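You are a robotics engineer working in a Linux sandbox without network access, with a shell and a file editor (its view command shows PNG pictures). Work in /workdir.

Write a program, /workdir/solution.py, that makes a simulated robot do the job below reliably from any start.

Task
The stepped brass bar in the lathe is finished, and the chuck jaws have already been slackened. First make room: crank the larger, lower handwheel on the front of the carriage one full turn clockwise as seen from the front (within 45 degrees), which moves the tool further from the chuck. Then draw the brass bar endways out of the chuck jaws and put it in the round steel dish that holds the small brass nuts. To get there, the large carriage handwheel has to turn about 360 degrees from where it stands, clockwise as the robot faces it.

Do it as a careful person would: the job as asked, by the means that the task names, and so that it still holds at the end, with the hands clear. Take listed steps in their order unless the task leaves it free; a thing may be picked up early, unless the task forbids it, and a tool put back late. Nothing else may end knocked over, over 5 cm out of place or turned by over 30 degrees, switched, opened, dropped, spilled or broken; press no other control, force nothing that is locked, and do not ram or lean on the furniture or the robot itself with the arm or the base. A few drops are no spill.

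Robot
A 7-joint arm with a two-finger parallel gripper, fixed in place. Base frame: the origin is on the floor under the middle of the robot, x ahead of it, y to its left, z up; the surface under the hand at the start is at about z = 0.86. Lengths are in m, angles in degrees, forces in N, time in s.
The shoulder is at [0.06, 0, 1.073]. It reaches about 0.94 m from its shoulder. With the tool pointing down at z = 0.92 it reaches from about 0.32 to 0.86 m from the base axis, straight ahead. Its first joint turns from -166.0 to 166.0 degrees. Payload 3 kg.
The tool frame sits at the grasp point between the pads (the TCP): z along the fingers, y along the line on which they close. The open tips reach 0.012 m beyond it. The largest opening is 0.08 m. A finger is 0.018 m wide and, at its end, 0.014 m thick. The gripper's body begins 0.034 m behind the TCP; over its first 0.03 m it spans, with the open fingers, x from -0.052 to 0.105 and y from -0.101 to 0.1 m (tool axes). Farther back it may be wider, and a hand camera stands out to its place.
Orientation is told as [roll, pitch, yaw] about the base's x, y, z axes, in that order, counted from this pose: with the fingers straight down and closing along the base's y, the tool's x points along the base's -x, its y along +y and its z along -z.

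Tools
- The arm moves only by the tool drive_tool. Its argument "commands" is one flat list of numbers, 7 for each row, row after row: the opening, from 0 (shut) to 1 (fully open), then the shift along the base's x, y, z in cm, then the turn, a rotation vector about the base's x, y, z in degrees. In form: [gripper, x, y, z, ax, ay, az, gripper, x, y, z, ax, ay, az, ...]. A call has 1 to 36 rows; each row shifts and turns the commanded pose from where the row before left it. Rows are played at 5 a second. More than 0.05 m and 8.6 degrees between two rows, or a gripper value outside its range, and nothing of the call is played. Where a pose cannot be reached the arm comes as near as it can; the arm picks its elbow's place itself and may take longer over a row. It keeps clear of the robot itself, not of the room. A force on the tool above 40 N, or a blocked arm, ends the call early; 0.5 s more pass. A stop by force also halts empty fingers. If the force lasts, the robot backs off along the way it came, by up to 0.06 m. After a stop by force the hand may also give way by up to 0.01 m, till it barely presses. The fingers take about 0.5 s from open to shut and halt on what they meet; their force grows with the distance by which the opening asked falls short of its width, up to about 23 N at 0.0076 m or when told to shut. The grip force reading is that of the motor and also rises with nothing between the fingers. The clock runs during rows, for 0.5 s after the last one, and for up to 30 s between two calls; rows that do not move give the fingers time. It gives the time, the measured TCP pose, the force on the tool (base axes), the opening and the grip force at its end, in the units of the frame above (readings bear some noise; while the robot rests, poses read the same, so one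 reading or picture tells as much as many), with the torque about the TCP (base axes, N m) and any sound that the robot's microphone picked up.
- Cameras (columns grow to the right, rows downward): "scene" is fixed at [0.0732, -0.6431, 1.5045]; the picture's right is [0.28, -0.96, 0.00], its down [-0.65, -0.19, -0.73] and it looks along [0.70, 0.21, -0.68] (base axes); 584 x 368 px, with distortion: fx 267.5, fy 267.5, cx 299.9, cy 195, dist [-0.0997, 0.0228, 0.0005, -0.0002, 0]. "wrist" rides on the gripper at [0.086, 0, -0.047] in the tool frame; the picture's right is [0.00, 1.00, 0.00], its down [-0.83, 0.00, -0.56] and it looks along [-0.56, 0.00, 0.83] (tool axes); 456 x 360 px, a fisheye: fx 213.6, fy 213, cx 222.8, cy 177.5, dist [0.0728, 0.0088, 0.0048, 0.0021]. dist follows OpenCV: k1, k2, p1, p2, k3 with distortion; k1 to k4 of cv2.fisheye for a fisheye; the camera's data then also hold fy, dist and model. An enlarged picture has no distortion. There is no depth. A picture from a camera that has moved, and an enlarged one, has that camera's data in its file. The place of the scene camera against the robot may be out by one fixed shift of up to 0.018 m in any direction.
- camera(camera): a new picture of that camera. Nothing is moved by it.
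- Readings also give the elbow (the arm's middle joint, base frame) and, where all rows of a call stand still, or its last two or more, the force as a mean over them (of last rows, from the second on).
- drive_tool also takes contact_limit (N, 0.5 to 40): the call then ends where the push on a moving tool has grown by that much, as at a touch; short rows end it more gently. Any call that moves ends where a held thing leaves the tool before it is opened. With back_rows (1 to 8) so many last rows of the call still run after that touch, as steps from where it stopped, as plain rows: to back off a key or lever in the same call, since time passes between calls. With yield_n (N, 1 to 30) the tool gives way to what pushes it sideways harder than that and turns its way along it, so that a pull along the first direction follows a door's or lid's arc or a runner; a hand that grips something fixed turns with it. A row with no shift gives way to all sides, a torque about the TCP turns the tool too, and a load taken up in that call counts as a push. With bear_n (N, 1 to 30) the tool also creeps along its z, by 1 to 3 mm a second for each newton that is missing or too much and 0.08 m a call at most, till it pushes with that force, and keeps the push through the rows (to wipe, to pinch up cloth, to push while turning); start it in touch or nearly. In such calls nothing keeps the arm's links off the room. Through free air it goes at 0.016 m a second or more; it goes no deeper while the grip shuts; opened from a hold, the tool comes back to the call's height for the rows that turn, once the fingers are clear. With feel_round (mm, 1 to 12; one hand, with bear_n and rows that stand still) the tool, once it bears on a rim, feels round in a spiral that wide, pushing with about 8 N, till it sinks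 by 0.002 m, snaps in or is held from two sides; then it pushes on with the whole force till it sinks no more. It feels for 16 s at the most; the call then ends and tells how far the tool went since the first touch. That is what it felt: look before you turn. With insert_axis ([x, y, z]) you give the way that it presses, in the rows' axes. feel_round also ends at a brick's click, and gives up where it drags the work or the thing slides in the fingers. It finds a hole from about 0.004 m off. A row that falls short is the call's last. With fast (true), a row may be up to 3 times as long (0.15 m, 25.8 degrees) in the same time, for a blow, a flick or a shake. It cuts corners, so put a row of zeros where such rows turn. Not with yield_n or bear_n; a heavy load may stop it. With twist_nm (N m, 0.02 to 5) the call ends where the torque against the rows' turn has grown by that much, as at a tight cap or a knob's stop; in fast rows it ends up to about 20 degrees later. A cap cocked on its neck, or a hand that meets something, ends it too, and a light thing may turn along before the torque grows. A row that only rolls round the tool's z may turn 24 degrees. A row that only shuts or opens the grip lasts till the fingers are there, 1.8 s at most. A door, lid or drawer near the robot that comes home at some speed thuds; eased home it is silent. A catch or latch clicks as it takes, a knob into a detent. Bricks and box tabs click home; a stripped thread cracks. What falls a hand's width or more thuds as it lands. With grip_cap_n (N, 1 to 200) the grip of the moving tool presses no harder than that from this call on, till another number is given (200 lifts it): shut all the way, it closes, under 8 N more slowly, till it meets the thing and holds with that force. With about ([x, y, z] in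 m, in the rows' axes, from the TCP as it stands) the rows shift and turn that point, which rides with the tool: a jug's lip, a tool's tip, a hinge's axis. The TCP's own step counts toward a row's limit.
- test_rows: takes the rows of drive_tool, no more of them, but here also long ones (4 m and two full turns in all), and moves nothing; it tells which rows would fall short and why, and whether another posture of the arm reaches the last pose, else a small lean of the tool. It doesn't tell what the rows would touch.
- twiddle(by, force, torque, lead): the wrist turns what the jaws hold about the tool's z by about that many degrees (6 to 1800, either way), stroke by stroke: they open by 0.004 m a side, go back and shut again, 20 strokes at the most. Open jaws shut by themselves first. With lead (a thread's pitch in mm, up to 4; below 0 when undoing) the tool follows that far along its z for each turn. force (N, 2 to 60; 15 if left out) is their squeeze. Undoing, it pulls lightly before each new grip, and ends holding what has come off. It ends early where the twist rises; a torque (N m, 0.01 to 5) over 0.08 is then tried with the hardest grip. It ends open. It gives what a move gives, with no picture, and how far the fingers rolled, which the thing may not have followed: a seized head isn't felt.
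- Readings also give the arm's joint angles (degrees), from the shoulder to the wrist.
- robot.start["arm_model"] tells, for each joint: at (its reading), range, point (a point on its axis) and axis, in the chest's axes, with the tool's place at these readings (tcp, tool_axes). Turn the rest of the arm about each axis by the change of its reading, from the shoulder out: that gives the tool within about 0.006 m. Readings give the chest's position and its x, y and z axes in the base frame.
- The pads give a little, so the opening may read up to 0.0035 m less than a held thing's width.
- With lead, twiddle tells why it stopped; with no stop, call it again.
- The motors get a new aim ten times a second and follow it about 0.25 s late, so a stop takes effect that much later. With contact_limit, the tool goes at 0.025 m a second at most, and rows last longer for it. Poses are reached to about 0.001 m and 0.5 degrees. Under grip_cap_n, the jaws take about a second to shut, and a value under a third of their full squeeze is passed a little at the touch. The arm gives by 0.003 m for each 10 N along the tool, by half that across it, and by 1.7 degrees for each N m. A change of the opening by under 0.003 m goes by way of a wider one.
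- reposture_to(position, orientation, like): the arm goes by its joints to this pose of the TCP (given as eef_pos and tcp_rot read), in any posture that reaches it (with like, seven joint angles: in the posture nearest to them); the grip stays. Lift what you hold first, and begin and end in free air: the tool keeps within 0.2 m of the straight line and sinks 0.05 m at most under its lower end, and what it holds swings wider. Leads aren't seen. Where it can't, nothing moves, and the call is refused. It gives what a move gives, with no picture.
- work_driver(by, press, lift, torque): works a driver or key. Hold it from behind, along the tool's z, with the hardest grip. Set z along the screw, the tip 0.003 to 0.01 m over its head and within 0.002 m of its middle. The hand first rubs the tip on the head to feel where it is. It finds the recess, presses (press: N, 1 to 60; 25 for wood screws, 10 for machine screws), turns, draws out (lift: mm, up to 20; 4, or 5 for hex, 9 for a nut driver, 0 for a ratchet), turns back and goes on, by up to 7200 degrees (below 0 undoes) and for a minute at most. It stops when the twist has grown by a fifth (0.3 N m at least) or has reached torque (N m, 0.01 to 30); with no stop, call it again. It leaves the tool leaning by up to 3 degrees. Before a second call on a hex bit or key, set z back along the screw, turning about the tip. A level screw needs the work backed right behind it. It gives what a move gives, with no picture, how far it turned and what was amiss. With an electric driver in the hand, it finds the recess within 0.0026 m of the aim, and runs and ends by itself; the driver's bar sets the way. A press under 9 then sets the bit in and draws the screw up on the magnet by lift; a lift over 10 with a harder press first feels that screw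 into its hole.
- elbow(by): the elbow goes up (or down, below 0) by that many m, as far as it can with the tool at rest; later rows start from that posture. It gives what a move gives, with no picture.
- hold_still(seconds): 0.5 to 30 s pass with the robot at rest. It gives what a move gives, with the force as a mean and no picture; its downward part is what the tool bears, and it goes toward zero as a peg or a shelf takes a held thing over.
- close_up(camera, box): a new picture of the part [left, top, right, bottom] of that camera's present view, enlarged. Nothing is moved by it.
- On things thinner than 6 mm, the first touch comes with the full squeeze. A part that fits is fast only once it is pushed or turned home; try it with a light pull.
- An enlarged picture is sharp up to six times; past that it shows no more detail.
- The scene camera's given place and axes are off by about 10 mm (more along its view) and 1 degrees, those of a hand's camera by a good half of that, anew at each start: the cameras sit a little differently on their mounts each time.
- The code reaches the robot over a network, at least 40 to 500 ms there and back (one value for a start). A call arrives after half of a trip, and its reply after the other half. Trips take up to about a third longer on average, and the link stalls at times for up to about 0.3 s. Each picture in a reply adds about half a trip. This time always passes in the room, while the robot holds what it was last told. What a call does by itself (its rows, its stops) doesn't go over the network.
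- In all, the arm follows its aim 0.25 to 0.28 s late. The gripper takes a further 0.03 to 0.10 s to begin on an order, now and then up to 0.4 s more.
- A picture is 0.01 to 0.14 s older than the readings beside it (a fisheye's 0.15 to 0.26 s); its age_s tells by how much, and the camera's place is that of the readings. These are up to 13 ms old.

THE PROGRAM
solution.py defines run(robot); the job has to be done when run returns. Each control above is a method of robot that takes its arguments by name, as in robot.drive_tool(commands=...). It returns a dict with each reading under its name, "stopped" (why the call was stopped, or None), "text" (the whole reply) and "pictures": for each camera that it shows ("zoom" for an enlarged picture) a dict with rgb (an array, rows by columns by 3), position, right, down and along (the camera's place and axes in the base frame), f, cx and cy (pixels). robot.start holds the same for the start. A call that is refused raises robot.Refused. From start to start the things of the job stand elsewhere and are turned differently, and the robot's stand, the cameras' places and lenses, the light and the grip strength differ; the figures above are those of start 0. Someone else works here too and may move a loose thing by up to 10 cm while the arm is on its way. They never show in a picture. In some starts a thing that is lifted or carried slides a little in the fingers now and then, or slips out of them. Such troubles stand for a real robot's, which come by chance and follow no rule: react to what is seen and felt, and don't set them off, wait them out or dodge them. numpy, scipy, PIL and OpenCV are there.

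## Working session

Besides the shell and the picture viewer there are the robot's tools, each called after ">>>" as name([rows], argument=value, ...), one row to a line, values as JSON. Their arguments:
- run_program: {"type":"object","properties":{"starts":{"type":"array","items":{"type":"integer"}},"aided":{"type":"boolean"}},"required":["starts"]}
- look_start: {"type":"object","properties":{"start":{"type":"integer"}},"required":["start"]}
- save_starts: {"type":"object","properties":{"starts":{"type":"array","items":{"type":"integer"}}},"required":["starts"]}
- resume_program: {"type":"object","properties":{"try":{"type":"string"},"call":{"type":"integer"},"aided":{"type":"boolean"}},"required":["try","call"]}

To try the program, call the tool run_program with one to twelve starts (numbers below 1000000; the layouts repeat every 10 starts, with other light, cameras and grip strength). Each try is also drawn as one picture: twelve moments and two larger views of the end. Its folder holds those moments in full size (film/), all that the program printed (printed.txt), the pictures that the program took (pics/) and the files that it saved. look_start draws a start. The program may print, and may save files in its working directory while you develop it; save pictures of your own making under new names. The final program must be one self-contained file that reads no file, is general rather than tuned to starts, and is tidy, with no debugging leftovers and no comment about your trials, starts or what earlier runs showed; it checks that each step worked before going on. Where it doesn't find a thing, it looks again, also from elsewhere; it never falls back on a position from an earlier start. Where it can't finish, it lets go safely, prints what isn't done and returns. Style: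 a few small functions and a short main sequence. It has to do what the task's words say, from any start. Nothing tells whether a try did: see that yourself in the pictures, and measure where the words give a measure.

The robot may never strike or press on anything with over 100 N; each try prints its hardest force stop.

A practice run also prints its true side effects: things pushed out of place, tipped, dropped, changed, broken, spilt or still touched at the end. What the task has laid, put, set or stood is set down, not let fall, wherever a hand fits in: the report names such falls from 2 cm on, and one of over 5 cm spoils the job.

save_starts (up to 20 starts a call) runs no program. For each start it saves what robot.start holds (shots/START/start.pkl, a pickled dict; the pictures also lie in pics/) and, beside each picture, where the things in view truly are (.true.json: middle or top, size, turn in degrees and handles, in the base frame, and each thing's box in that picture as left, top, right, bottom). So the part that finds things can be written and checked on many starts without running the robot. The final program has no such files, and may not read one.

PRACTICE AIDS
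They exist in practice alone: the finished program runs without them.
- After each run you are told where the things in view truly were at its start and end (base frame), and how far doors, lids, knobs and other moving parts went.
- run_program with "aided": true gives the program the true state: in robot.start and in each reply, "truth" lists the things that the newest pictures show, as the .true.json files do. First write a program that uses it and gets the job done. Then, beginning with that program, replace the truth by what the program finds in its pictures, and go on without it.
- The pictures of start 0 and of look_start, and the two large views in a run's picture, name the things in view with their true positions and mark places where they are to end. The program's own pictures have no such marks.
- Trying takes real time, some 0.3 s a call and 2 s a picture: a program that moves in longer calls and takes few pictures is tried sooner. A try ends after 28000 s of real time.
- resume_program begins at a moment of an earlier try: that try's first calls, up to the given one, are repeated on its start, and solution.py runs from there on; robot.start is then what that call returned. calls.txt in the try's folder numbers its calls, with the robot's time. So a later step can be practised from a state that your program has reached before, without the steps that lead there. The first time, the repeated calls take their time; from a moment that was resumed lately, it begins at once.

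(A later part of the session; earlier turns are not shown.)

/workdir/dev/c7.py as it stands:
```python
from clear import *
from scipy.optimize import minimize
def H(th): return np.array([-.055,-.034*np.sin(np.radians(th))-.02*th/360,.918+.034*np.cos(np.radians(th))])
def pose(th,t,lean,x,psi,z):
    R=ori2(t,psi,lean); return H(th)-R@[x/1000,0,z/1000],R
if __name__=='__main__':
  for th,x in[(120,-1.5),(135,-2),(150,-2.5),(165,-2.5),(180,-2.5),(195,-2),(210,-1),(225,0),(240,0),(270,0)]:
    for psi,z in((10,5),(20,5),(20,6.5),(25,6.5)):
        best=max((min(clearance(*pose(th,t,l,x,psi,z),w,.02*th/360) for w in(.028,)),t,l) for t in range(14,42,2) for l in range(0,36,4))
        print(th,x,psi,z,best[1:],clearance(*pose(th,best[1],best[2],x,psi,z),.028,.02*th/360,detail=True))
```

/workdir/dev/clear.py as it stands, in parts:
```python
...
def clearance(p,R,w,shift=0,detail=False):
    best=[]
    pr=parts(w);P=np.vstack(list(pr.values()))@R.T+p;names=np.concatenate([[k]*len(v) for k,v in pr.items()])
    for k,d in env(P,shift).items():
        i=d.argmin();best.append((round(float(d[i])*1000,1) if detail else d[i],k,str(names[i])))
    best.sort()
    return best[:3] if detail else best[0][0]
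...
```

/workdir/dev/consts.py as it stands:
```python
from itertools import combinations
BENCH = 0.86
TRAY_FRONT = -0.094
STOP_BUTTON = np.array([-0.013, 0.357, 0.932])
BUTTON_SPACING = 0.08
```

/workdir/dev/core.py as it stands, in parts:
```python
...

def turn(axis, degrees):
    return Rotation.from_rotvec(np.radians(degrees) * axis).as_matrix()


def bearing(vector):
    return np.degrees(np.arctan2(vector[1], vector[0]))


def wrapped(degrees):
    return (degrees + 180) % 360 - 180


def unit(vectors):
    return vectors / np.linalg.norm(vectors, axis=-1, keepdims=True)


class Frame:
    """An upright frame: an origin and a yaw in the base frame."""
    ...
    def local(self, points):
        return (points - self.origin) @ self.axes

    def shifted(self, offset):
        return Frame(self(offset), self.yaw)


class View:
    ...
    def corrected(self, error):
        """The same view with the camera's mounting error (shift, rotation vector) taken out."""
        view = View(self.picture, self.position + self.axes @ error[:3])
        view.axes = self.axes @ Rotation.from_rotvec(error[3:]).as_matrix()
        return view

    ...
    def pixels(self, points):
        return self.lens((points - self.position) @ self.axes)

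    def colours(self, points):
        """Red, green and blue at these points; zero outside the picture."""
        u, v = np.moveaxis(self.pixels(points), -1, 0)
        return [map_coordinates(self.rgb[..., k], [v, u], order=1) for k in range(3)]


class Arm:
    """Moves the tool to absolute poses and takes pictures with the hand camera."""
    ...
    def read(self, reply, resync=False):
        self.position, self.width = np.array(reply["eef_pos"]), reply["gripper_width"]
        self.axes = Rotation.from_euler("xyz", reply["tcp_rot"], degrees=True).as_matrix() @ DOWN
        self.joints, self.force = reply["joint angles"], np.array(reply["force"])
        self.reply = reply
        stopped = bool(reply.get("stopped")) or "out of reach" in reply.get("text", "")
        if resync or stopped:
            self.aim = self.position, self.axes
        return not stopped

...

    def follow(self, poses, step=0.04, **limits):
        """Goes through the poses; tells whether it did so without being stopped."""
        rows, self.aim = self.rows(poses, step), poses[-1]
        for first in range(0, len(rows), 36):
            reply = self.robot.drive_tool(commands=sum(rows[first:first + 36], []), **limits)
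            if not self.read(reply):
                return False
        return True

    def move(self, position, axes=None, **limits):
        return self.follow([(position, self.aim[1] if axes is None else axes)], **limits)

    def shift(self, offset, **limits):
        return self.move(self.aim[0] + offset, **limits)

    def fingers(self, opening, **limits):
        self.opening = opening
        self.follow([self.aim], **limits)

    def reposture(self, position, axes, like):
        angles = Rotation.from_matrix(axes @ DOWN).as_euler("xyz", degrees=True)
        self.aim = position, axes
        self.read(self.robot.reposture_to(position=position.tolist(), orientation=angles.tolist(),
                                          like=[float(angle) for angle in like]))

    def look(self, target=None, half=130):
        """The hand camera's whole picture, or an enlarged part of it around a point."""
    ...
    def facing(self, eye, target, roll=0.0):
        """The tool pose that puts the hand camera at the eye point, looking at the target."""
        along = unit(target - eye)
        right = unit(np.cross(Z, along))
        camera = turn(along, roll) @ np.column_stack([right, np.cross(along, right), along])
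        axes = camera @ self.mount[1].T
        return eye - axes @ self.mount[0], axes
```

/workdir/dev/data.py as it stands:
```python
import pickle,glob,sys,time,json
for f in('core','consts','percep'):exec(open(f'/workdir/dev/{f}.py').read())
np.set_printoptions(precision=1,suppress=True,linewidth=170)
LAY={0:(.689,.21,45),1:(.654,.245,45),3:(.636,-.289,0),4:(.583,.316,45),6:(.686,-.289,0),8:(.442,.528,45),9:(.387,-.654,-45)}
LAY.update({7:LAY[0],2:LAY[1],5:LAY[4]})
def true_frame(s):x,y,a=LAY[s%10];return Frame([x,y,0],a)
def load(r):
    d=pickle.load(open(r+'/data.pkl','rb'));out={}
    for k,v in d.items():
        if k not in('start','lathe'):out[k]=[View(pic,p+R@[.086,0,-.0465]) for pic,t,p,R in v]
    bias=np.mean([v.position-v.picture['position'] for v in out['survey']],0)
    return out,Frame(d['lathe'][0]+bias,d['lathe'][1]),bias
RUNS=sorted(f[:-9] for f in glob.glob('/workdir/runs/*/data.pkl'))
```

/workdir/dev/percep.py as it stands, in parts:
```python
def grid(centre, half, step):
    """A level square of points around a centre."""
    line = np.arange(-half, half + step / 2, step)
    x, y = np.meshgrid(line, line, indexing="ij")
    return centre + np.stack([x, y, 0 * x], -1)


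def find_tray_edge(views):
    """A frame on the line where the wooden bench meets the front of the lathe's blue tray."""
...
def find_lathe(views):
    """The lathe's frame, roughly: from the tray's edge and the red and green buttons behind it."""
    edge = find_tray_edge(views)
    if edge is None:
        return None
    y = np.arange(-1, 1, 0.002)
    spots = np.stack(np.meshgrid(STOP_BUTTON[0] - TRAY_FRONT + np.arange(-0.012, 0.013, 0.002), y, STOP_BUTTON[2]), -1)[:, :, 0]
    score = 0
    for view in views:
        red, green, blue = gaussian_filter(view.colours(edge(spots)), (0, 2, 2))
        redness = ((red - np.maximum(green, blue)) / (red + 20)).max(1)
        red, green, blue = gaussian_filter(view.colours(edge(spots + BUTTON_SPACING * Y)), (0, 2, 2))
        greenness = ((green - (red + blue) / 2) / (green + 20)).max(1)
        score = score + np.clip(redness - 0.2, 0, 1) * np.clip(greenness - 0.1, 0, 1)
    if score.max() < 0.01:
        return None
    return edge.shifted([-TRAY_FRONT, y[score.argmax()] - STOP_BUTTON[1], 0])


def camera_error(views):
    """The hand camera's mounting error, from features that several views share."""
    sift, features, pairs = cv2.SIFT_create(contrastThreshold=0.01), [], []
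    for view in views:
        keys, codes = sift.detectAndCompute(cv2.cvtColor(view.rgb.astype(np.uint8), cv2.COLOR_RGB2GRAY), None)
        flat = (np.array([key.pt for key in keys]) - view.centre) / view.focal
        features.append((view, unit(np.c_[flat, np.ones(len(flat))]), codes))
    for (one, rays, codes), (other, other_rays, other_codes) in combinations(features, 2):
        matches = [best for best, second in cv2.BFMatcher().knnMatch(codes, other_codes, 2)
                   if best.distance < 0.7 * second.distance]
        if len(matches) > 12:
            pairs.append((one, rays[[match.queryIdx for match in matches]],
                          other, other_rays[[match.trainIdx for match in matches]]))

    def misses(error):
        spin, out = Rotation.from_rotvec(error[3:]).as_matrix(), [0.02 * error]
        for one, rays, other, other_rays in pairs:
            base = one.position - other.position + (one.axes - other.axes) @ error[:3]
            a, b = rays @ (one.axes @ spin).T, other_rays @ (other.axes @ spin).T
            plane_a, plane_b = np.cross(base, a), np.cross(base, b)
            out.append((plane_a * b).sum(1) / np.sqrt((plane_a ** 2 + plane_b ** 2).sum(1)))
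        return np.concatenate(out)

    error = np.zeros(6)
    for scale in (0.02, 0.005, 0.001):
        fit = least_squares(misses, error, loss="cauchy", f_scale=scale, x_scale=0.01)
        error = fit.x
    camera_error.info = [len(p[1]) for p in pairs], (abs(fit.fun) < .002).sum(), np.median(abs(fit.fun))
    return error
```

View /tmp/m.png

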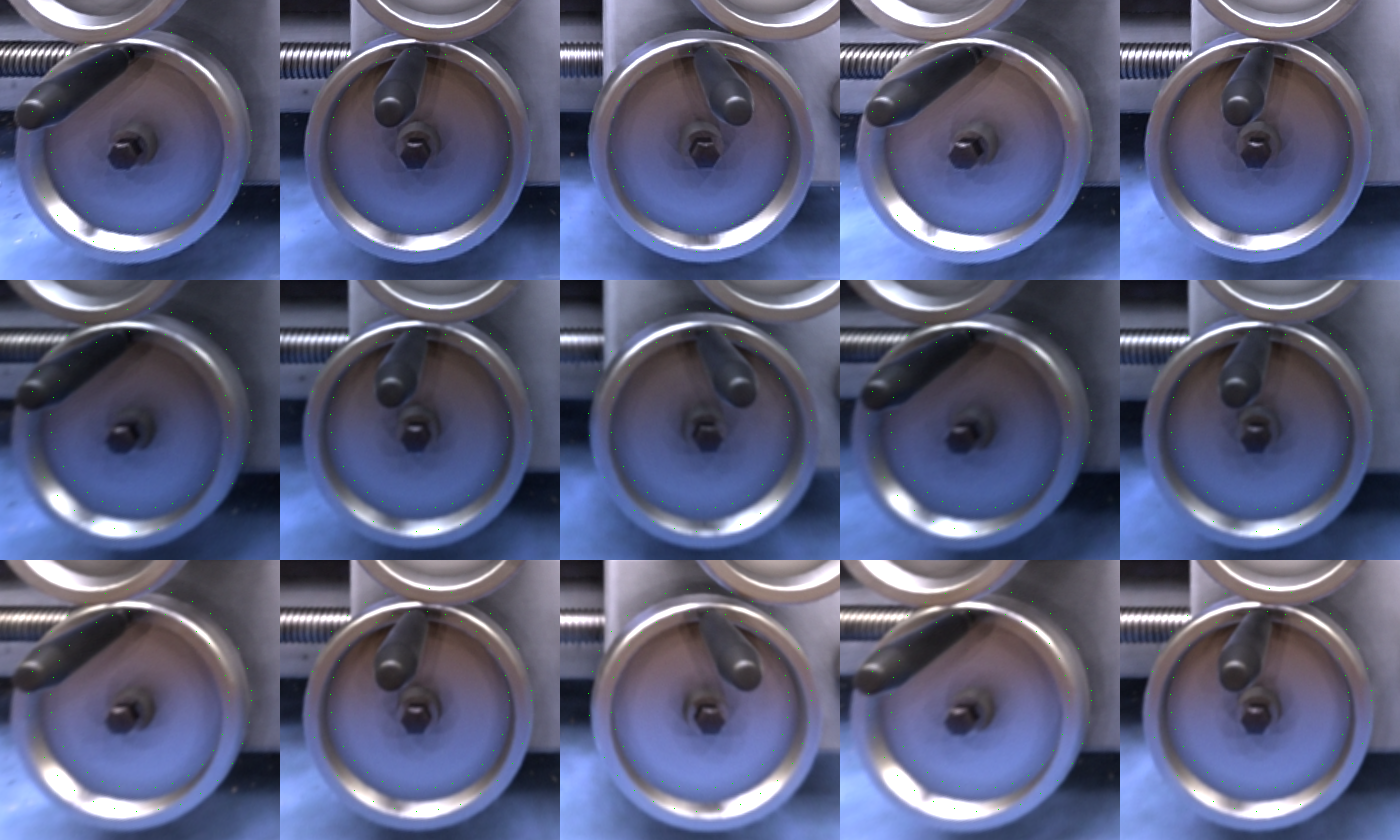

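```bash
cd /workdir && python - <<'E'
s=open('dev/percep.py').read()
s=s.replace('''    camera_error.info = [len(p[1]) for p in pairs], (abs(fit.fun) < .002).sum(), np.median(abs(fit.fun))
''','''    camera_error.info = (abs(fit.fun) < .002).sum()
''')
s+='''

def ring(centre, axis, radius, thickness=0.0):
    """A hoop as a tube: points on its middle line, its direction there, and half its thickness."""
    spokes = np.array([turn(axis, angle) @ np.roll(axis, 1) for angle in range(0, 360, 6)])
    return centre + radius * spokes, np.cross(axis, spokes), thickness


def rod(start, end, thickness=0.0, count=12):
    points = np.linspace(start, end, count)
    return points, np.tile(unit(points[-1] - points[0]), (count, 1)), thickness


def outline_strength(views, frame, tubes, offsets, blur):
    """How sharply the pictures change across the tubes' outlines, for each offset of the tubes."""
    strengths = []
    for view, (middles, directions, thickness) in product(views, tubes):
        middles, directions = frame(middles), directions @ frame.axes.T
        across = np.cross(directions, middles - view.position)
        half = thickness / np.sqrt(1 - thickness ** 2 / (across ** 2).sum(1, keepdims=True))
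        middles = middles + (offsets @ frame.axes.T)[:, None]
        for side in (unit(across), -unit(across)):
            outside, inside = (np.array(view.colours(middles + side * (half + step))) for step in (blur, -blur))
            contrast = abs(outside - inside).sum(0) / ((outside + inside).sum(0) + 30)
            strengths.append(np.minimum(contrast, 0.3) * (outside.any(0) & inside.any(0)))
    return np.hstack(strengths).mean(1)


def fit_outline(views, frame, tubes, reach):
    """The frame, shifted by up to reach along its axes, in which the tubes fit the pictures best."""
    for step in (0.0015, 0.0004):
        offsets = np.array(list(product(*(step * np.arange(-n, n + 1) for n in np.ceil(np.array(reach) / step)))))
        strength = outline_strength(views, frame, tubes, offsets, max(step, 0.0007))
        frame, reach = frame.shifted(offsets[strength.argmax()]), np.minimum(reach, 0.0015)
    return frame, strength.max()
'''
open('dev/percep.py','w').write(s)
E
sed -i 's/import combinations/import combinations, product/' dev/consts.py; cd dev; cat >> data.py <<'E'
def loadc(r):
    import os
    d,T,b=load(r)
    if not os.path.exists(r+'/err.npy'):np.save(r+'/err.npy',camera_error(d['survey']))
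    e=np.load(r+'/err.npy');return {k:[v.corrected(e) for v in vs] for k,vs in d.items()},T
def draw(v,frame,tubes,sc=1.5,gain=1.3):
    im=cv2.resize(np.clip(v.rgb[:,:,::-1]*gain,0,255).astype(np.uint8),None,fx=sc,fy=sc,interpolation=cv2.INTER_CUBIC).copy()
    for m,dr,th in tubes:
        m,dr=frame(m),dr@frame.axes.T;a=np.cross(dr,m-v.position);h=th/np.sqrt(1-th**2/(a**2).sum(1,keepdims=True))
        for s in(1,-1):
            for u,w in v.pixels(m+s*h*unit(a)):cv2.circle(im,(int((u+.5)*sc),int((w+.5)*sc)),1,(0,255,0),-1)
    return im
E
cat > t3.py <<'E'
from data import *
D=[loadc(r) for r in RUNS]
res=[]
for R in(.035,.0355,.036,.0365):
    for th in(.003,.0035,.004,.0045,.005):
        o=[fit_outline(d['wheel0'][:2]+d['survey'][3:],T,[ring(np.array([-.02,0,.918]),X,R,th)],[.003]*3) for d,T in D]
        res.append((round(np.mean([s for F,s in o]),4),R,th,np.array([1000*T.local(F.origin) for (F,s),(d,T) in zip(o,D)]).round(1).tolist()))
for r in sorted(res)[-3:]:print(r)
tubes=[rod([.124,.174,1.051],[.124,.189,1.051],.0025),rod([.124,.22,1.0515],[.124,.26,1.0515],.05),ring(np.array([.124,.216,1.0515]),Y,.05),rod([.124,.193,1.051],[.124,.2,1.051],.0043,4)]
cv2.imwrite('/tmp/m.png',np.vstack([np.hstack([draw(v,T,tubes) for v in d['bar']]) for d,T in D[1:3]]))
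E
time python t3.py
```

```text
(np.float32(0.1176), 0.036, 0.0035, [[-3.4, -0.0, 0.1], [-4.6, -1.1, -0.7], [-4.6, -0.4, -1.5], [-3.8, 0.3, -2.6], [-3.4, -0.1, -0.3], [-3.8, 2.3, -2.6]])
(np.float32(0.1195), 0.0365, 0.0035, [[-3.0, -0.0, 0.1], [-4.6, -0.8, 0.1], [-3.0, 0.4, -2.3], [-3.0, 0.7, -2.6], [-2.6, 0.7, -0.3], [-4.6, 1.9, -1.4]])
(np.float32(0.1208), 0.0365, 0.004, [[-2.6, 0.0, 0.0], [-4.2, -0.8, -0.3], [-4.6, -0.0, -0.3], [-3.8, -0.1, -1.4], [-1.8, 0.7, -0.8], [-4.6, 2.2, -1.1]])
real	0m33.488s
user	0m35.646s
sys	0m1.027s
```

View /tmp/m.png

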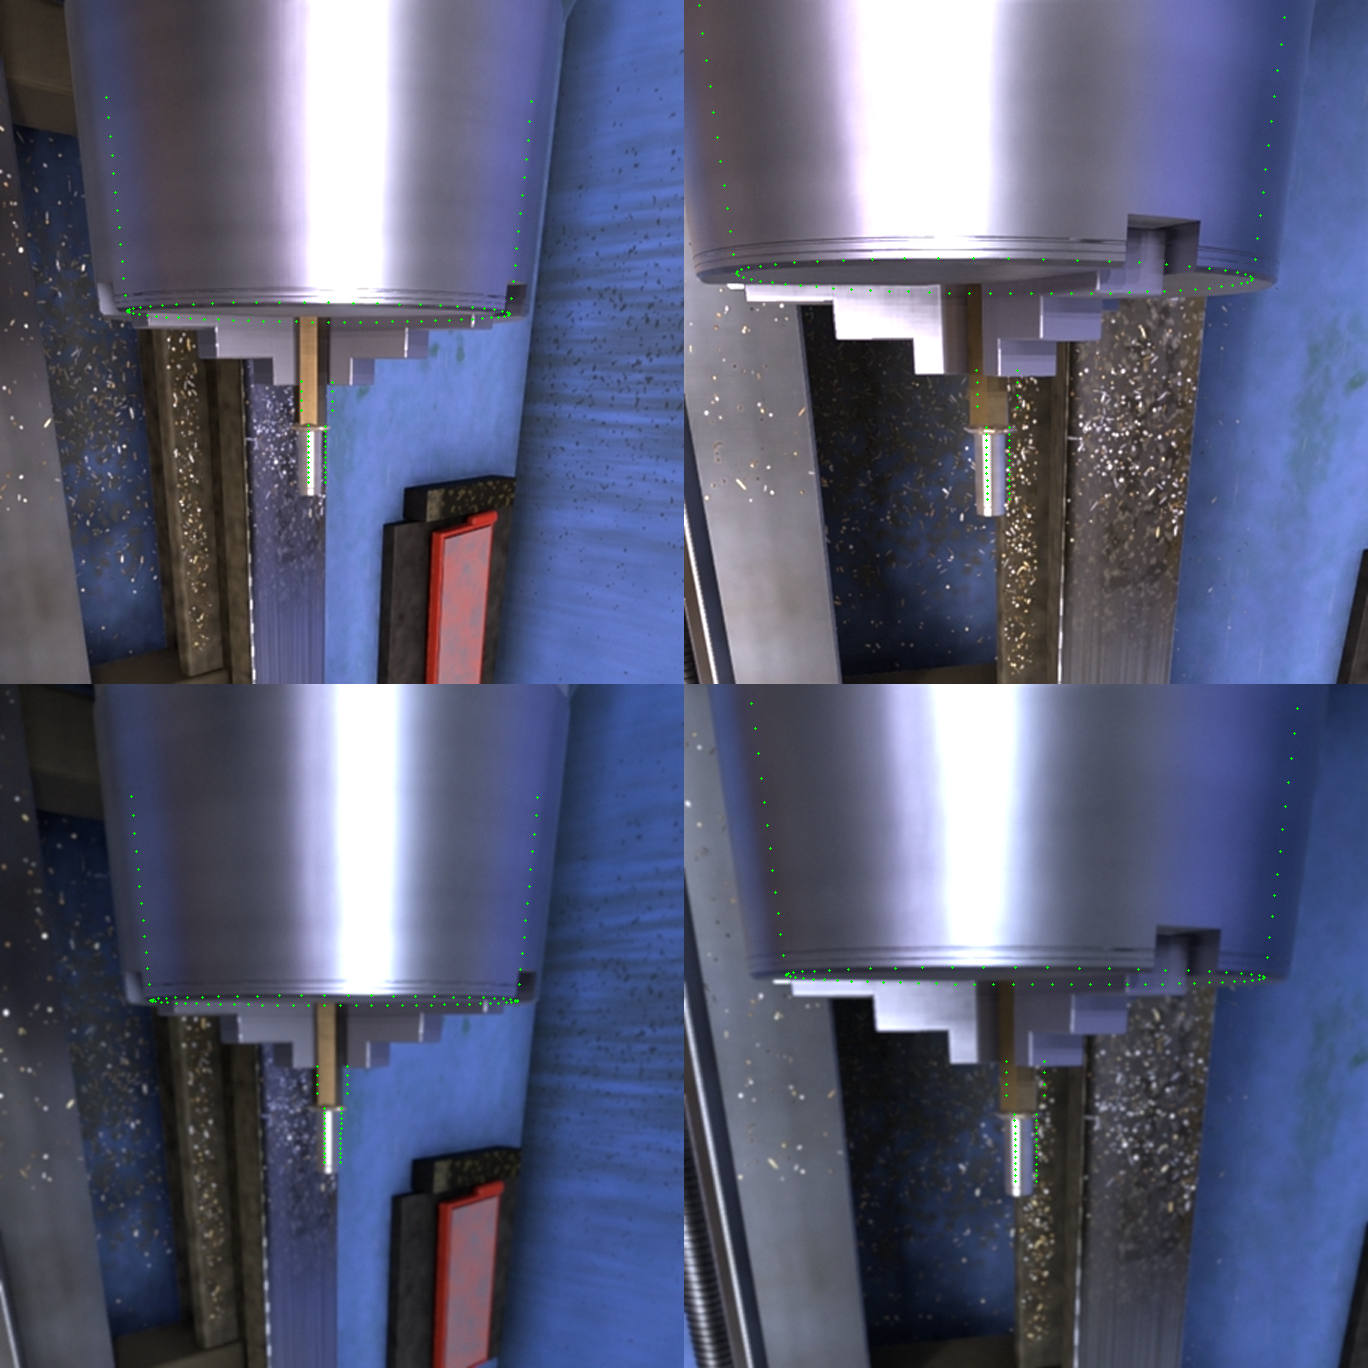

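```bash
cd /workdir; cd dev; sed -i "s/Frame(d\['lathe'\]\[0\]+bias,/Frame(d['lathe'][0],/" data.py; cat > t3.py <<'E'
from data import *
D=[loadc(r) for r in RUNS]
def test(name,keys,tubes,reach=[.004]*3):
    o=[fit_outline(keys(d),T,tubes,reach) for d,T in D];e=np.array([1000*T.local(F.origin) for (F,s),(d,T) in zip(o,D)])
    print(name,np.round([100*s for F,s in o]),'mean',e.mean(0),'sd',e.std(0),'max',abs(e-e.mean(0)).max(0))
if __name__=='__main__':
  for R,th in((.0365,.004),(.036,.004),(.0365,.0045)):
    W=[ring(np.array([-.0224,0,.918]),X,R,th)]
    test(('2',R,th),lambda d:d['wheel0'][:2],W);test(('3',R,th),lambda d:d['wheel0'],W)
  for r in(.054,.055,.056,.057):
    tubes=[rod([.124,.22,1.0515],[.124,.245,1.0515],r),ring(np.array([.124,.216,1.0515]),Y,r)]
    test(('chuck',r),lambda d:d['bar'],tubes)
  for r in(.0025,.003):
    tubes=[rod([.124,.174,1.051],[.124,.189,1.051],r),ring(np.array([.124,.1725,1.051]),Y,r)]
    test(('bar',r),lambda d:d['bar'],tubes)
E
time python t3.py
```

```text
('2', 0.0365, 0.004) [14. 15. 13. 12. 13. 14.] mean [-1.5 -0.   0.2] sd [0.2 0.4 0.2] max [0.3 0.7 0.3]
('3', 0.0365, 0.004) [14. 15. 13. 13. 13. 15.] mean [-1.2 -0.   0.1] sd [0.3 0.4 0.5] max [0.4 0.7 0.8]
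('2', 0.036, 0.004) [14. 15. 13. 12. 13. 14.] mean [-2.7 -0.6  0.8] sd [0.3 0.5 0.4] max [0.6 0.6 0.6]
('3', 0.036, 0.004) [14. 14. 12. 12. 13. 14.] mean [-2.5 -0.3  0.8] sd [0.5 0.4 0.5] max [0.8 0.7 0.8]
('2', 0.0365, 0.0045) [12. 12. 11. 11. 12. 12.] mean [-3.3  0.3  1.6] sd [1.1 0.4 0.7] max [1.9 0.7 1.3]
('3', 0.0365, 0.0045) [11. 12. 11. 11. 11. 12.] mean [-2.8  0.2  1.2] sd [1.3 0.8 1.1] max [1.7 1.  1.4]
('chuck', 0.054) [13. 12. 12. 11. 14. 14.] mean [-0.4  0.8  1.9] sd [1.4 0.3 2. ] max [2.6 0.4 2.8]
('chuck', 0.055) [13. 11. 13. 11. 15. 14.] mean [-0.4  0.9  0.2] sd [1.8 0.2 2.9] max [3.8 0.3 6.3]
('chuck', 0.056) [13. 12. 13. 11. 14. 15.] mean [ 0.3  0.8 -0.6] sd [1.  0.3 1.2] max [1.5 0.4 2.3]
('chuck', 0.057) [13. 11. 12. 11. 14. 14.] mean [ 2.5  0.9 -3. ] sd [1.1 0.3 1. ] max [1.6 0.5 1.4]
('bar', 0.0025) [22. 26. 20. 19. 23. 22.] mean [-0.2 -1.1  0.5] sd [0.6 0.4 1.1] max [1.1 0.7 1.9]
('bar', 0.003) [19. 24. 18. 18. 24. 19.] mean [ 0.5 -1.5 -1.3] sd [1.5 0.8 3.1] max [2.4 1.1 4.4]
real	0m19.585s
user	0m18.964s
sys	0m0.716s
```

```bash
cd /workdir; cd dev; cat >> percep.py <<'E'


def handle_spot(angle, depth=HANDLE_GRIP):
    """Where the crank handle is with the wheel turned clockwise from handle-up, seen from the front."""
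    return [depth, 0, WHEEL_HEIGHT] + HANDLE_RADIUS * turn(X, angle) @ Z


def handle_angle(views, carriage):
    """The angle at which a dark peg stands out from the wheel."""
    def likeness(angle):
        peg = rod(handle_spot(angle, -0.042), handle_spot(angle, -0.059), 0.0058)
        shades = [np.mean(np.max(view.colours(carriage(peg[0])), 0)) / view.rgb.mean() for view in views]
        return outline_strength(views, carriage, [peg], np.zeros((1, 3)), 0.0012)[0] - 0.2 * max(shades)
    handle_angle.all = [likeness(a) for a in range(-180, 180, 2)]
    return max(range(-180, 180, 2), key=likeness)


def brass_spots(view, dish):
    """The brass-coloured spots on the floor of the dish."""
    points = grid(dish([0, 0, NUT_TOP - 0.002]), 0.055, 0.001)
    red, green, blue = view.colours(points)
    yellow = (np.minimum(red, 1.2 * green) - blue) / (red + 20)
    brass = binary_opening(yellow > np.median(yellow) + 0.25, np.ones((3, 3)))
    return points[brass & (np.linalg.norm(dish.local(points)[..., :2], axis=-1) < 0.055)]


def spot_dish(view, around):
    """The likeliest place for the dish's rim on the bench around a point."""
    offsets = grid(np.zeros(3), 0.3, 0.005).reshape(-1, 3)
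    strength = outline_strength([view], around, DISH_RIM, offsets, 0.005)
    return around.shifted(offsets[strength.argmax()]), strength.max()
E
cat >> consts.py <<'E'
from scipy.ndimage import binary_opening
HANDLE_GRIP=-0.055
HANDLE_RADIUS=0.034
WHEEL_HEIGHT=0.918
NUT_TOP=0.883
E
cat > t4.py <<'E'
from t3 import *
import data
data.DISH_RIM=RIM=[ring(np.array([0,0,.901]),Z,.0735,.0008)]
test('bar+chuck',lambda d:d['bar'],[rod([.124,.174,1.051],[.124,.189,1.051],.0025,30),ring(np.array([.124,.1714,1.051]),Y,.0025),rod([.124,.22,1.0515],[.124,.245,1.0515],.056),ring(np.array([.124,.2168,1.0515]),Y,.056)])
W=[ring(np.array([-.0239,0,.918]),X,.0365,.004)]
DISH={'10':(.32,.204),'14':(.243,.255),'17':(.215,.412),'t6':(.385,.002),'t8':(.15,.481),'t9':(.519,-.172)};ims=[]
for r,(d,T) in zip(RUNS,D):
    t=time.time();C,s=fit_outline(d['wheel1'][:2],T.shifted([0,-.011,0]),W,[.002,.016,.002]);t=time.time()-t
    a=handle_angle(d['wheel0'][:2],T);A=np.array(handle_angle.all);second=A[abs(np.arange(-180,180,2)-a)>20].max()
    print(r[-11:],1000*T.local(C.origin),round(s,2),round(t,1),'handle',a,round(A.max(),3),round(second,3),handle_angle(d['wheel1'][:2],C),end=' ')
    v=d['dish0'][0];t=time.time();F,s=spot_dish(v,Frame(T([-.25,.3,0])));t=time.time()-t;c=np.r_[DISH[r[-2:]],0]
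    G,s2=fit_outline(d['dish'],F,RIM,[.008,.008,0]);n=brass_spots(d['dish'][0],G)
    print('dish',1000*(F.origin-c)[:2],round(s,2),round(t,1),1000*(G.origin-c)[:2],round(s2,2),len(n),1000*(n.mean(0)-c)[:2],'over',1000*(fit_outline(d['over'],G,RIM,[.006,.006,0])[0].origin-G.origin)[:2])
    im=draw(d['dish'][0],G,RIM,.9,1)
    for u,w in d['dish'][0].pixels(n):im[int(w*.9),int(u*.9)]=(255,0,0)
    ims.append(im)
cv2.imwrite('/tmp/m.png',np.vstack([np.hstack(ims[:3]),np.hstack(ims[3:6])]))
E
python t4.py; cat > c9.py <<'E'
from c7 import *
for t,l in((31,20),(32,20),(30,18),(32,19),(33,20)):
    print(t,l,[clearance(*pose(165,t,l,-3,20,6),w,.009,True)[:2] for w in(.019,.028)])
E
python c9.py
```

```text
bar+chuck [18. 19. 16. 16. 20. 18.] mean [ 0.4 -0.  -0. ] sd [0.9 0.4 0.8] max [1.8 0.7 1.3]
012_start10 [  0.4 -20.    0.3] 0.15 0.3 handle 0 0.116 -0.016 6 dish [140.1 326.4] 0.16 2.1 [129.5 315.8] 0.0 0 [nan nan] over [-7.2 -4.6]
014_start14 [  0.1 -19.6   0.3] 0.14 0.4 handle 0 0.088 -0.004 2 dish [111.1 381.4] 0.16 2.6 [100.5 370.8] 0.0 0 [nan nan] over [-7.6 -7.6]
014_start17 [  1.1 -20.   -0.7] 0.13 0.3 handle 0 0.09 -0.022 2 dish [ 0.1 -1.6] 0.22 2.9 [-0.  -1.7] 0.14 878 [0.2 0.1] over [-0.7  1.5]
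/014_start6 [  1.8 -20.1  -1.4] 0.12 0.4 handle 2 0.113 -0.002 2 dish [296. 239.] 0.16 2.8 [285.4 228.4] 0.0 0 [nan nan] over [-6.1 -6.8]
/014_start8 [0.4 2.6 0. ] 0.12 0.4 handle 0 0.14 -0.023 -38 dish [3.1 2.4] 0.2 2.9 [-1.5 -0.2] 0.15 835 [ 0.9 -0.1] over [0.4 0. ]
/014_start9 [ -0.3 -19.2   0.3] 0.14 0.4 handle 0 0.133 0.003 0 dish [ 3.4 -3.1] 0.19 2.7 [-0.3  1.1] 0.14 1049 [  7.8 -10.1] over [-1.2 -2.3]
31 20 [[(1.7, 'small', 'cam'), (7.2, 'table', 'body')], [(1.7, 'small', 'cam'), (6.1, 'lip', 'fm')]]
32 20 [[(-0.2, 'small', 'cam'), (8.2, 'table', 'fm')], [(-0.2, 'small', 'cam'), (6.5, 'lip', 'fm')]]
30 18 [[(2.0, 'small', 'cam'), (5.9, 'table', 'box')], [(2.0, 'small', 'cam'), (5.9, 'table', 'box')]]
32 19 [[(-1.0, 'small', 'cam'), (8.5, 'table', 'fm')], [(-1.0, 'small', 'cam'), (6.9, 'lip', 'fm')]]
33 20 [[(-2.0, 'small', 'cam'), (8.2, 'table', 'fm')], [(-2.0, 'small', 'cam'), (6.9, 'lip', 'fm')]]/workdir/dev/t4.py:13: RuntimeWarning: Mean of empty slice.
  print('dish',1000*(F.origin-c)[:2],round(s,2),round(t,1),1000*(G.origin-c)[:2],round(s2,2),len(n),1000*(n.mean(0)-c)[:2],'over',1000*(fit_outline(d['over'],G,RIM,[.006,.006,0])[0].origin-G.origin)[:2])
numpy/_core/_methods.py:136: RuntimeWarning: invalid value encountered in divide
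  ret = um.true_divide(
```

View /tmp/m.png

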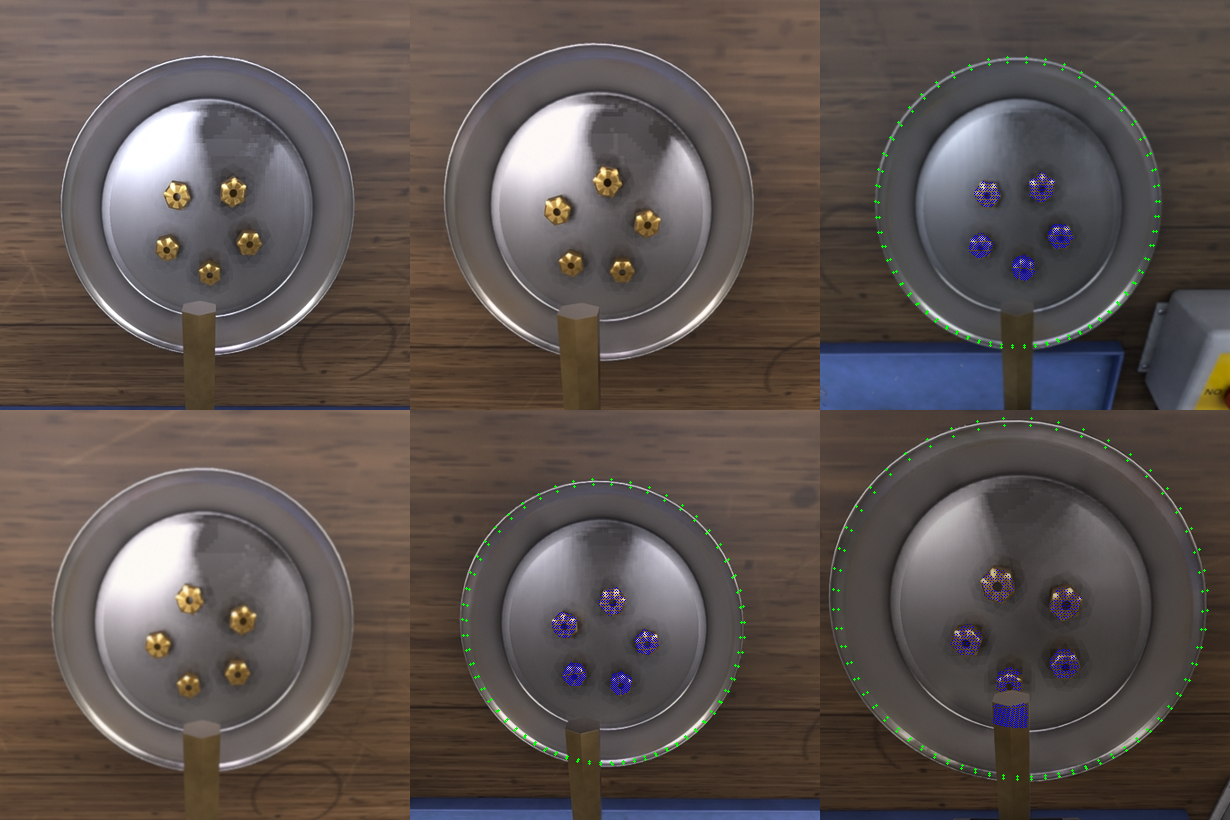

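```bash
cd /workdir/dev; cat > c9.py <<'E'
from c7 import *
for th in(135,150,158,165,172,180,190):
    w=.028 if th in(150,180) else .02
    r=sorted(((round(1000*min(clearance(*pose(th,t,l,-3,h,6),w,.02*th/360) for h in(20,)),1),t,l) for t in range(24,42,2) for l in range(18,32,2)),reverse=True)
    print(th,r[:7])
E
python c9.py
```

```text
135 [(np.float64(8.7), 26, 20), (np.float64(8.5), 26, 22), (np.float64(7.7), 26, 18), (np.float64(7.6), 28, 22), (np.float64(7.4), 24, 20), (np.float64(7.3), 28, 24), (np.float64(7.0), 28, 20)]
150 [(np.float64(6.9), 28, 20), (np.float64(5.8), 28, 18), (np.float64(5.2), 30, 22), (np.float64(5.1), 28, 22), (np.float64(4.8), 30, 24), (np.float64(4.6), 36, 30), (np.float64(4.6), 32, 26)]
158 [(np.float64(5.7), 40, 30), (np.float64(5.2), 38, 30), (np.float64(5.1), 30, 22), (np.float64(4.9), 36, 28), (np.float64(4.8), 28, 20), (np.float64(4.7), 28, 18), (np.float64(4.3), 34, 26)]
165 [(np.float64(5.9), 38, 28), (np.float64(5.8), 40, 30), (np.float64(5.5), 40, 28), (np.float64(5.1), 36, 26), (np.float64(3.9), 38, 30), (np.float64(3.8), 38, 26), (np.float64(3.8), 30, 22)]
172 [(np.float64(5.8), 38, 26), (np.float64(5.7), 40, 26), (np.float64(5.5), 40, 28), (np.float64(5.3), 36, 24), (np.float64(5.1), 38, 28), (np.float64(4.9), 36, 26), (np.float64(4.9), 34, 24)]
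180 [(np.float64(5.2), 36, 22), (np.float64(5.1), 34, 22), (np.float64(4.9), 40, 24), (np.float64(4.7), 38, 24), (np.float64(4.7), 30, 20), (np.float64(4.6), 36, 24), (np.float64(4.6), 32, 20)]
190 [(np.float64(7.5), 34, 20), (np.float64(7.4), 32, 20), (np.float64(7.1), 38, 22), (np.float64(7.1), 36, 20), (np.float64(7.0), 36, 22), (np.float64(6.9), 34, 22), (np.float64(6.4), 36, 24)]
```

```bash
cd /workdir && cat > solution.py <<'E'
"""Cranks the lathe's carriage back one turn, then moves the brass bar from the chuck to the dish.

The lathe's frame has its origin on the floor under the large handwheel's pivot, x pointing into
the lathe and y along the bed towards the chuck. Lengths are in m, angles in degrees.
"""
from itertools import combinations, product

import cv2
import numpy as np
from scipy.ndimage import binary_opening, gaussian_filter, map_coordinates, maximum_filter
from scipy.optimize import least_squares
from scipy.spatial.transform import Rotation

X, Y, Z = np.eye(3)
DOWN = np.diag([-1.0, 1.0, -1.0])
FULL_OPENING = 0.08
FINGERTIP = 0.012

BENCH = 0.86
TRAY_FRONT = -0.094
STOP_BUTTON = np.array([-0.013, 0.357, 0.932])
BUTTON_SPACING = 0.08
WHEEL = np.array([-0.0239, 0.0, 0.918])
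HANDLE_RADIUS = 0.034
HANDLE_GRIP = -0.055
TRAVEL_PER_TURN = 0.02
BAR_TIP = np.array([0.124, 0.1725, 1.051])
BAR_LENGTH = 0.08
CHUCK_FACE = 0.0443
NUT_TOP = 0.883

# Hand postures that keep the camera off the small wheel and the gripper off the tray. Columns:
# handle angle, dip, lean, heading, and the handle's place between the pads (tool x, tool z).
CRANK_POSTURES = np.array([
    (0, 9, -3, 5, 0.001, 0.003),
    (30, 9, 3, 5, 0.0, 0.003),
    (60, 12, 18, 5, 0.0, 0.003),
    (90, 20, 27, 5, -0.001, 0.004),
    (120, 25, 23, 12, -0.0015, 0.005),
    (150, 28, 20, 19, -0.0025, 0.006),
    (165, 35, 26, 20, -0.003, 0.006),
    (180, 36, 23, 20, -0.0025, 0.006),
    (210, 33, 16, 14, -0.001, 0.005),
    (240, 26, 9, 8, 0.0, 0.004),
    (270, 17, 3, 5, 0.0, 0.003),
    (315, 11, -3, 5, 0.0, 0.003),
])


class GiveUp(Exception):
    """A step could not be completed."""


class Dropped(Exception):
    """The bar is no longer between the fingers."""


E
python - <<'E'
core=open('/workdir/dev/core.py').read();per=open('/workdir/dev/percep.py').read()
core=core[core.index('def turn('):]
core=core.replace("        self.reply = reply\n","")
core=core.replace('''    def follow(self, poses''','''    def reaches(self, poses):
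        rows = self.rows(poses, 0.04)[:36]
        return "would fall short" not in self.robot.test_rows(commands=sum(rows, []))["text"]

    def follow(self, poses''')
per=per[:per.index('def spot_dish')]
per=per.replace("    camera_error.info = (abs(fit.fun) < .002).sum()\n    return error","    return error if (abs(fit.fun) < 0.002).sum() > 150 else None")
per=per.replace("    handle_angle.all = [likeness(a) for a in range(-180, 180, 2)]\n","").replace("[depth, 0, WHEEL_HEIGHT]","[depth, 0, WHEEL[2]]")
per=per.replace('''    spots = np.stack(np.meshgrid(STOP_BUTTON[0] - TRAY_FRONT + np.arange(-0.012, 0.013, 0.002), y, STOP_BUTTON[2]), -1)[:, :, 0]
''','''    x = STOP_BUTTON[0] - TRAY_FRONT + np.arange(-0.012, 0.013, 0.002)
    spots = np.stack(np.meshgrid(x, y, STOP_BUTTON[2]), -1)[:, :, 0]
''')
main='''def locate_lathe(arm):
    """Looks around from above until the lathe is seen."""
    views = [arm.camera]
    edge = find_tray_edge(views)
    arm.shift(max(1.28 - arm.position[2], 0) * Z)
    for direction in ([edge.yaw] if edge else []) + [0, 50, 100, 0, -50, -100]:
        lathe = find_lathe(views)
        if lathe:
            return lathe
        arm.move(turn(Z, direction) @ [0.42, 0, 1.3], turn(Z, direction) @ DOWN)
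        views.append(arm.look())
    raise GiveUp("the lathe was not found")


def survey(arm, lathe):
    """Calibrates the hand camera on views of the bench, and finds the lathe more exactly."""
    views = []
    for place in (lathe, lathe.shifted([0.03, 0.08, 0.02])):
        for eye, target, roll in (([-0.25, 0.2, 1.25], [-0.08, 0.2, BENCH], 0),
                                  ([-0.27, 0.05, 1.2], [-0.08, 0.1, BENCH], 60),
                                  ([-0.18, 0.15, 1.2], [-0.06, 0.1, BENCH], -60),
                                  ([-0.32, 0.1, 1.1], [-0.03, 0.05, 0.9], 0)):
            arm.move(*arm.facing(place(eye), place(target), roll))
            views.append(arm.look(place(target)))
        error = camera_error(views)
        if error is not None:
            arm.camera_error = error
            return find_lathe([view.corrected(error) for view in views]) or lathe
    raise GiveUp("the hand camera could not be calibrated")


def level_hand(lathe, dip, heading, lean=0):
    """Fingers towards the lathe's front with the camera on top, headed as the wrist's range allows."""
    heading = max(heading, wrapped(bearing(lathe.origin) - lathe.yaw) + 17)
    return (lathe.axes @ turn(Z, heading) @ turn(Y, dip) @ turn(X, -lean)
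            @ turn(Y, -90) @ turn(Z, 180) @ DOWN)


def see_wheel(arm, carriage, reach):
    """The carriage's frame and the handle's angle, from the front of the large wheel."""
    for places in (((-0.19, -0.11, 0.94), (-0.19, -0.03, 0.94)), ((-0.2, -0.13, 0.96), (-0.18, -0.05, 0.96))):
        views = []
        for place, heading in zip(places, (30, 10)):
            arm.move(carriage(place), level_hand(carriage, 10, heading))
            views.append(arm.look(carriage([-0.03, 0, 0.945]), 90))
        found, strength = fit_outline(views, carriage, [ring(WHEEL, X, 0.0365, 0.004)], reach)
        print('wheel', strength, carriage.local(found.origin).round(4), handle_angle(views, found))
        if strength > 0.09:
            return found, handle_angle(views, found)
        reach = np.maximum(reach, 0.016)
    raise GiveUp("the carriage handwheel was not found")


def crank_pose(lathe, start, angle, middle):
    """The tool's pose on the handle at this angle, within the stroke that passes `middle`."""
    def posture(at):
        return [np.interp(at, CRANK_POSTURES[:, 0], column, period=360) for column in CRANK_POSTURES.T[1:]]
    dip, lean, _, x, z = posture(angle)
    axes = level_hand(lathe, dip, posture(middle)[2], lean)
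    rolled = 0.0055 * np.radians(angle - middle) * np.sin(np.radians(middle))
    handle = lathe(handle_spot(angle) - TRAVEL_PER_TURN * (angle - start) / 360 * Y)
    return handle - axes @ [x + rolled, 0, z], axes


def clear_of_handle(lathe, position, axes):
    """The pose from which the open fingers slide onto the handle."""
    return position - 0.075 * unit(lathe.axes @ X + axes[2, 2] * Z), axes


def work_handle(arm, lathe, start, angle):
    """Turns the wheel on to one turn past its start. The handle doesn't revolve, hence short strokes."""
    stops = np.linspace(angle, start + 360, int(np.ceil((start + 360 - angle) / 30)) + 1)
    arm.fingers(0.028)
    first = crank_pose(lathe, start, angle, stops[:2].mean())
    if arm.move(*clear_of_handle(lathe, *first)) and arm.move(*first, contact_limit=6):
        for begin, end in zip(stops, stops[1:]):
            poses = [crank_pose(lathe, start, at, (begin + end) / 2) for at in np.linspace(begin, end + 3, 8)]
            if not arm.move(*poses[0]):
                break
            arm.fingers(0, grip_cap_n=6)
            going = 0.010 < arm.width < 0.025 and arm.follow(poses[1:]) and np.linalg.norm(arm.force) < 15
            print(round(arm.width * 1000), round(np.linalg.norm(arm.force)), going and '', end=';')
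            arm.fingers(0.028)
            if not going:
                break
    arm.move(*clear_of_handle(lathe, *arm.aim), step=0.015)


def crank(arm, lathe):
    """Cranks the large wheel one turn clockwise; returns the lathe's exact frame."""
    arm.move(lathe([-0.2, 0.05, 1.25]), lathe.axes @ DOWN)
    arm.reposture(lathe([-0.15, 0, 1.12]), level_hand(lathe, 20, 25),
                  [bearing(lathe.origin) + 10, 10, -25, 135, 130, 60, 38])
    lathe, start = see_wheel(arm, lathe, [0.009, 0.009, 0.006])
    turned = 0
    for _ in range(8):
        work_handle(arm, lathe, start, start + turned)
        carriage, angle = see_wheel(arm, lathe.shifted(-TRAVEL_PER_TURN / 2 * Y), [0.002, 0.016, 0.002])
        by_travel = -360 * lathe.local(carriage.origin)[1] / TRAVEL_PER_TURN
        turned = by_travel + wrapped(angle - start - by_travel)
        if turned > 340:
            break
    arm.move(lathe([-0.17, 0, 1.15]), level_hand(lathe, 20, 25))
    if abs(turned - 360) > 40:
        raise GiveUp(f"the handwheel has turned {turned:.0f} degrees")
    return lathe


def hand_over_chuck(lathe, lean, tilt):
    """Fingers down and closing across the bar, the camera on the chuck's side."""
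    return lathe.axes @ turn(Y, -tilt) @ turn(X, lean) @ turn(Z, -90) @ DOWN


def see_bar_tip(arm, lathe):
    """A frame at the tip of the bar in the chuck."""
    bar = [rod(0.0015 * Y, 0.0165 * Y, 0.0025, 30), ring(-0.0011 * Y, Y, 0.0025)]
    chuck = [rod((CHUCK_FACE + 0.003) * Y, (CHUCK_FACE + 0.028) * Y, 0.056), ring(CHUCK_FACE * Y, Y, 0.056)]
    guess = lathe.shifted(BAR_TIP)
    for reach, back in ((0.004, 0.0425), (0.012, 0.06)):
        views = []
        for x, tilt in ((-0.144, 45), (-0.039, 16)):
            arm.move(guess([x, -back, 0.14]), hand_over_chuck(lathe, 5, tilt))
            views.append(arm.look(guess(0.0275 * Y), 70))
        tip, _ = fit_outline(views, guess, bar + chuck, [reach] * 3)
        print('bar', guess.local(tip.origin).round(4), fit_outline(views, tip, bar, [0.001] * 3)[1])
        if fit_outline(views, tip, bar, [0.001] * 3)[1] > 0.12:
            return tip
    raise GiveUp("the bar was not found in the chuck")


def holding(arm):
    return 0.003 < arm.width < 0.011 and arm.opening == 0


def draw_bar(arm, lathe):
    """Draws the bar part way by its free end, then all the way with a grip at its middle."""
    direction, axes = bearing(lathe(BAR_TIP)), hand_over_chuck(lathe, 10, 16)
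    arm.reposture(lathe([-0.05, 0.1, 1.25]), axes, [direction, 10, 0, 95, 5, 65, direction - lathe.yaw + 85])
    arm.fingers(0.03)
    tip = see_bar_tip(arm, lathe)
    arm.move(tip(0.0135 * Y) - 0.055 * axes[:, 2], axes)
    for depth, pull in ((0.004, 0.026), (0.0055, 0.034)):
        arm.fingers(0.022)
        if not arm.move(tip(0.0135 * Y) - depth * axes[:, 2], contact_limit=5):
            raise GiveUp("the fingers met something on their way to the bar")
        arm.fingers(0, grip_cap_n=200)
        print('grip', arm.width, end=' ')
        if not (holding(arm) and arm.shift(-pull * lathe.axes @ Y, contact_limit=12)):
            raise GiveUp("the bar did not come out of the chuck")


def carry(arm, position, axes=None, **limits):
    arrived = arm.move(position, axes, **limits)
    if not arrived:
        arm.fingers(0)
    if not holding(arm):
        raise Dropped
    return arrived


def see_dish(arm, lathe):
    """The dish's frame and the spots that its nuts take up."""
    rim = [ring(0.901 * Z, Z, 0.0735, 0.0008)]
    offsets = np.array(list(product(np.arange(-0.44, -0.15, 0.005), np.arange(-0.3, 0.3, 0.005), [0])))
    for y in (0.3, 0.1, 0.45, -0.1):
        carry(arm, lathe([-0.26, y, 1.14]), lathe.axes @ DOWN)
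        strength = outline_strength([arm.look()], lathe.shifted(y * Y), rim, offsets, 0.005)
        dish = lathe.shifted(y * Y + offsets[strength.argmax()])
        carry(arm, dish([0.045, 0, 1.045]))
        view = arm.look(dish(NUT_TOP * Z), 110)
        dish, s2 = fit_outline([view], dish, rim, [0.01, 0.01, 0])
        nuts = brass_spots(view, dish)
        print('dish', strength.max(), s2, len(nuts), dish.origin.round(3))
        if s2 > 0.09 and 200 < len(nuts) < 1500:
            return dish, nuts
    raise GiveUp("the dish with the nuts was not found")


def release_poses(dish, nuts):
    """Tool poses that lay the bar beside the nuts with the fingertips just above them, best first."""
    poses = []
    for yaw, side, lean in product(range(-100, 101, 4), (-1, 1), (0, 10)):
        chord = Frame(dish.origin, bearing(dish.origin) + yaw)
        taken = (side * chord.local(nuts)[:, 1]).max()
        distance = np.clip(taken + 0.01, 0.025, 0.039)
        position = chord([0, side * distance, NUT_TOP + 0.0015 + FINGERTIP])
        merit = min(distance - taken, 0.0095) - taken / 4 - lean / 5000 + np.hypot(*position[:2]) / 200
        poses.append((merit, position, chord.axes @ turn(Y, lean) @ DOWN))
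    return [pose[1:] for pose in sorted(poses, key=lambda pose: -pose[0])]


def lay_in_dish(arm, lathe):
    rim = [ring(0.901 * Z, Z, 0.0735, 0.0008)]
    for _ in range(4):
        dish, nuts = see_dish(arm, lathe)
        position, axes = next((pose for pose in release_poses(dish, nuts)[:60]
                               if arm.reaches([(pose[0] + 0.05 * Z, pose[1]), pose])), (None, None))
        if position is None:
            raise GiveUp("the dish is out of reach")
        carry(arm, position + 0.05 * Z, axes)
        again, strength = fit_outline([arm.look(dish(NUT_TOP * Z))], dish, rim, [0.008, 0.008, 0])
        print('over', strength, (again.origin - dish.origin).round(4))
        if strength > 0.08 and np.linalg.norm(again.origin - dish.origin) < 0.005:
            carry(arm, position, contact_limit=3)
            print('at', (arm.position - position).round(4))
            arm.fingers(0.014)
            arm.shift(0.04 * Z, step=0.01)
            arm.fingers(FULL_OPENING)
            arm.move(dish([0.045, 0, 1.045]), lathe.axes @ DOWN)
            arm.look(dish(NUT_TOP * Z), 110)
            return
        carry(arm, position + 0.15 * Z)
    raise GiveUp("the dish did not stay in its place")


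def run(robot):
    arm = Arm(robot)
    try:
        lathe = crank(arm, survey(arm, locate_lathe(arm)))
        draw_bar(arm, lathe)
        carry(arm, arm.aim[0] + 0.05 * Z)
        carry(arm, lathe([-0.15, 0.15, 1.12]))
        lay_in_dish(arm, lathe)
    except (GiveUp, Dropped) as trouble:
        print("Not done:", repr(trouble), lathe.local(arm.position))
        arm.look()
'''
open('/workdir/solution.py','a').write(core.rstrip()+'\n'+per.rstrip()+'\n\n\n'+main)
E
python -c "import runpy;runpy.run_path('solution.py')" && wc -l solution.py
```

```text
569 solution.py
```

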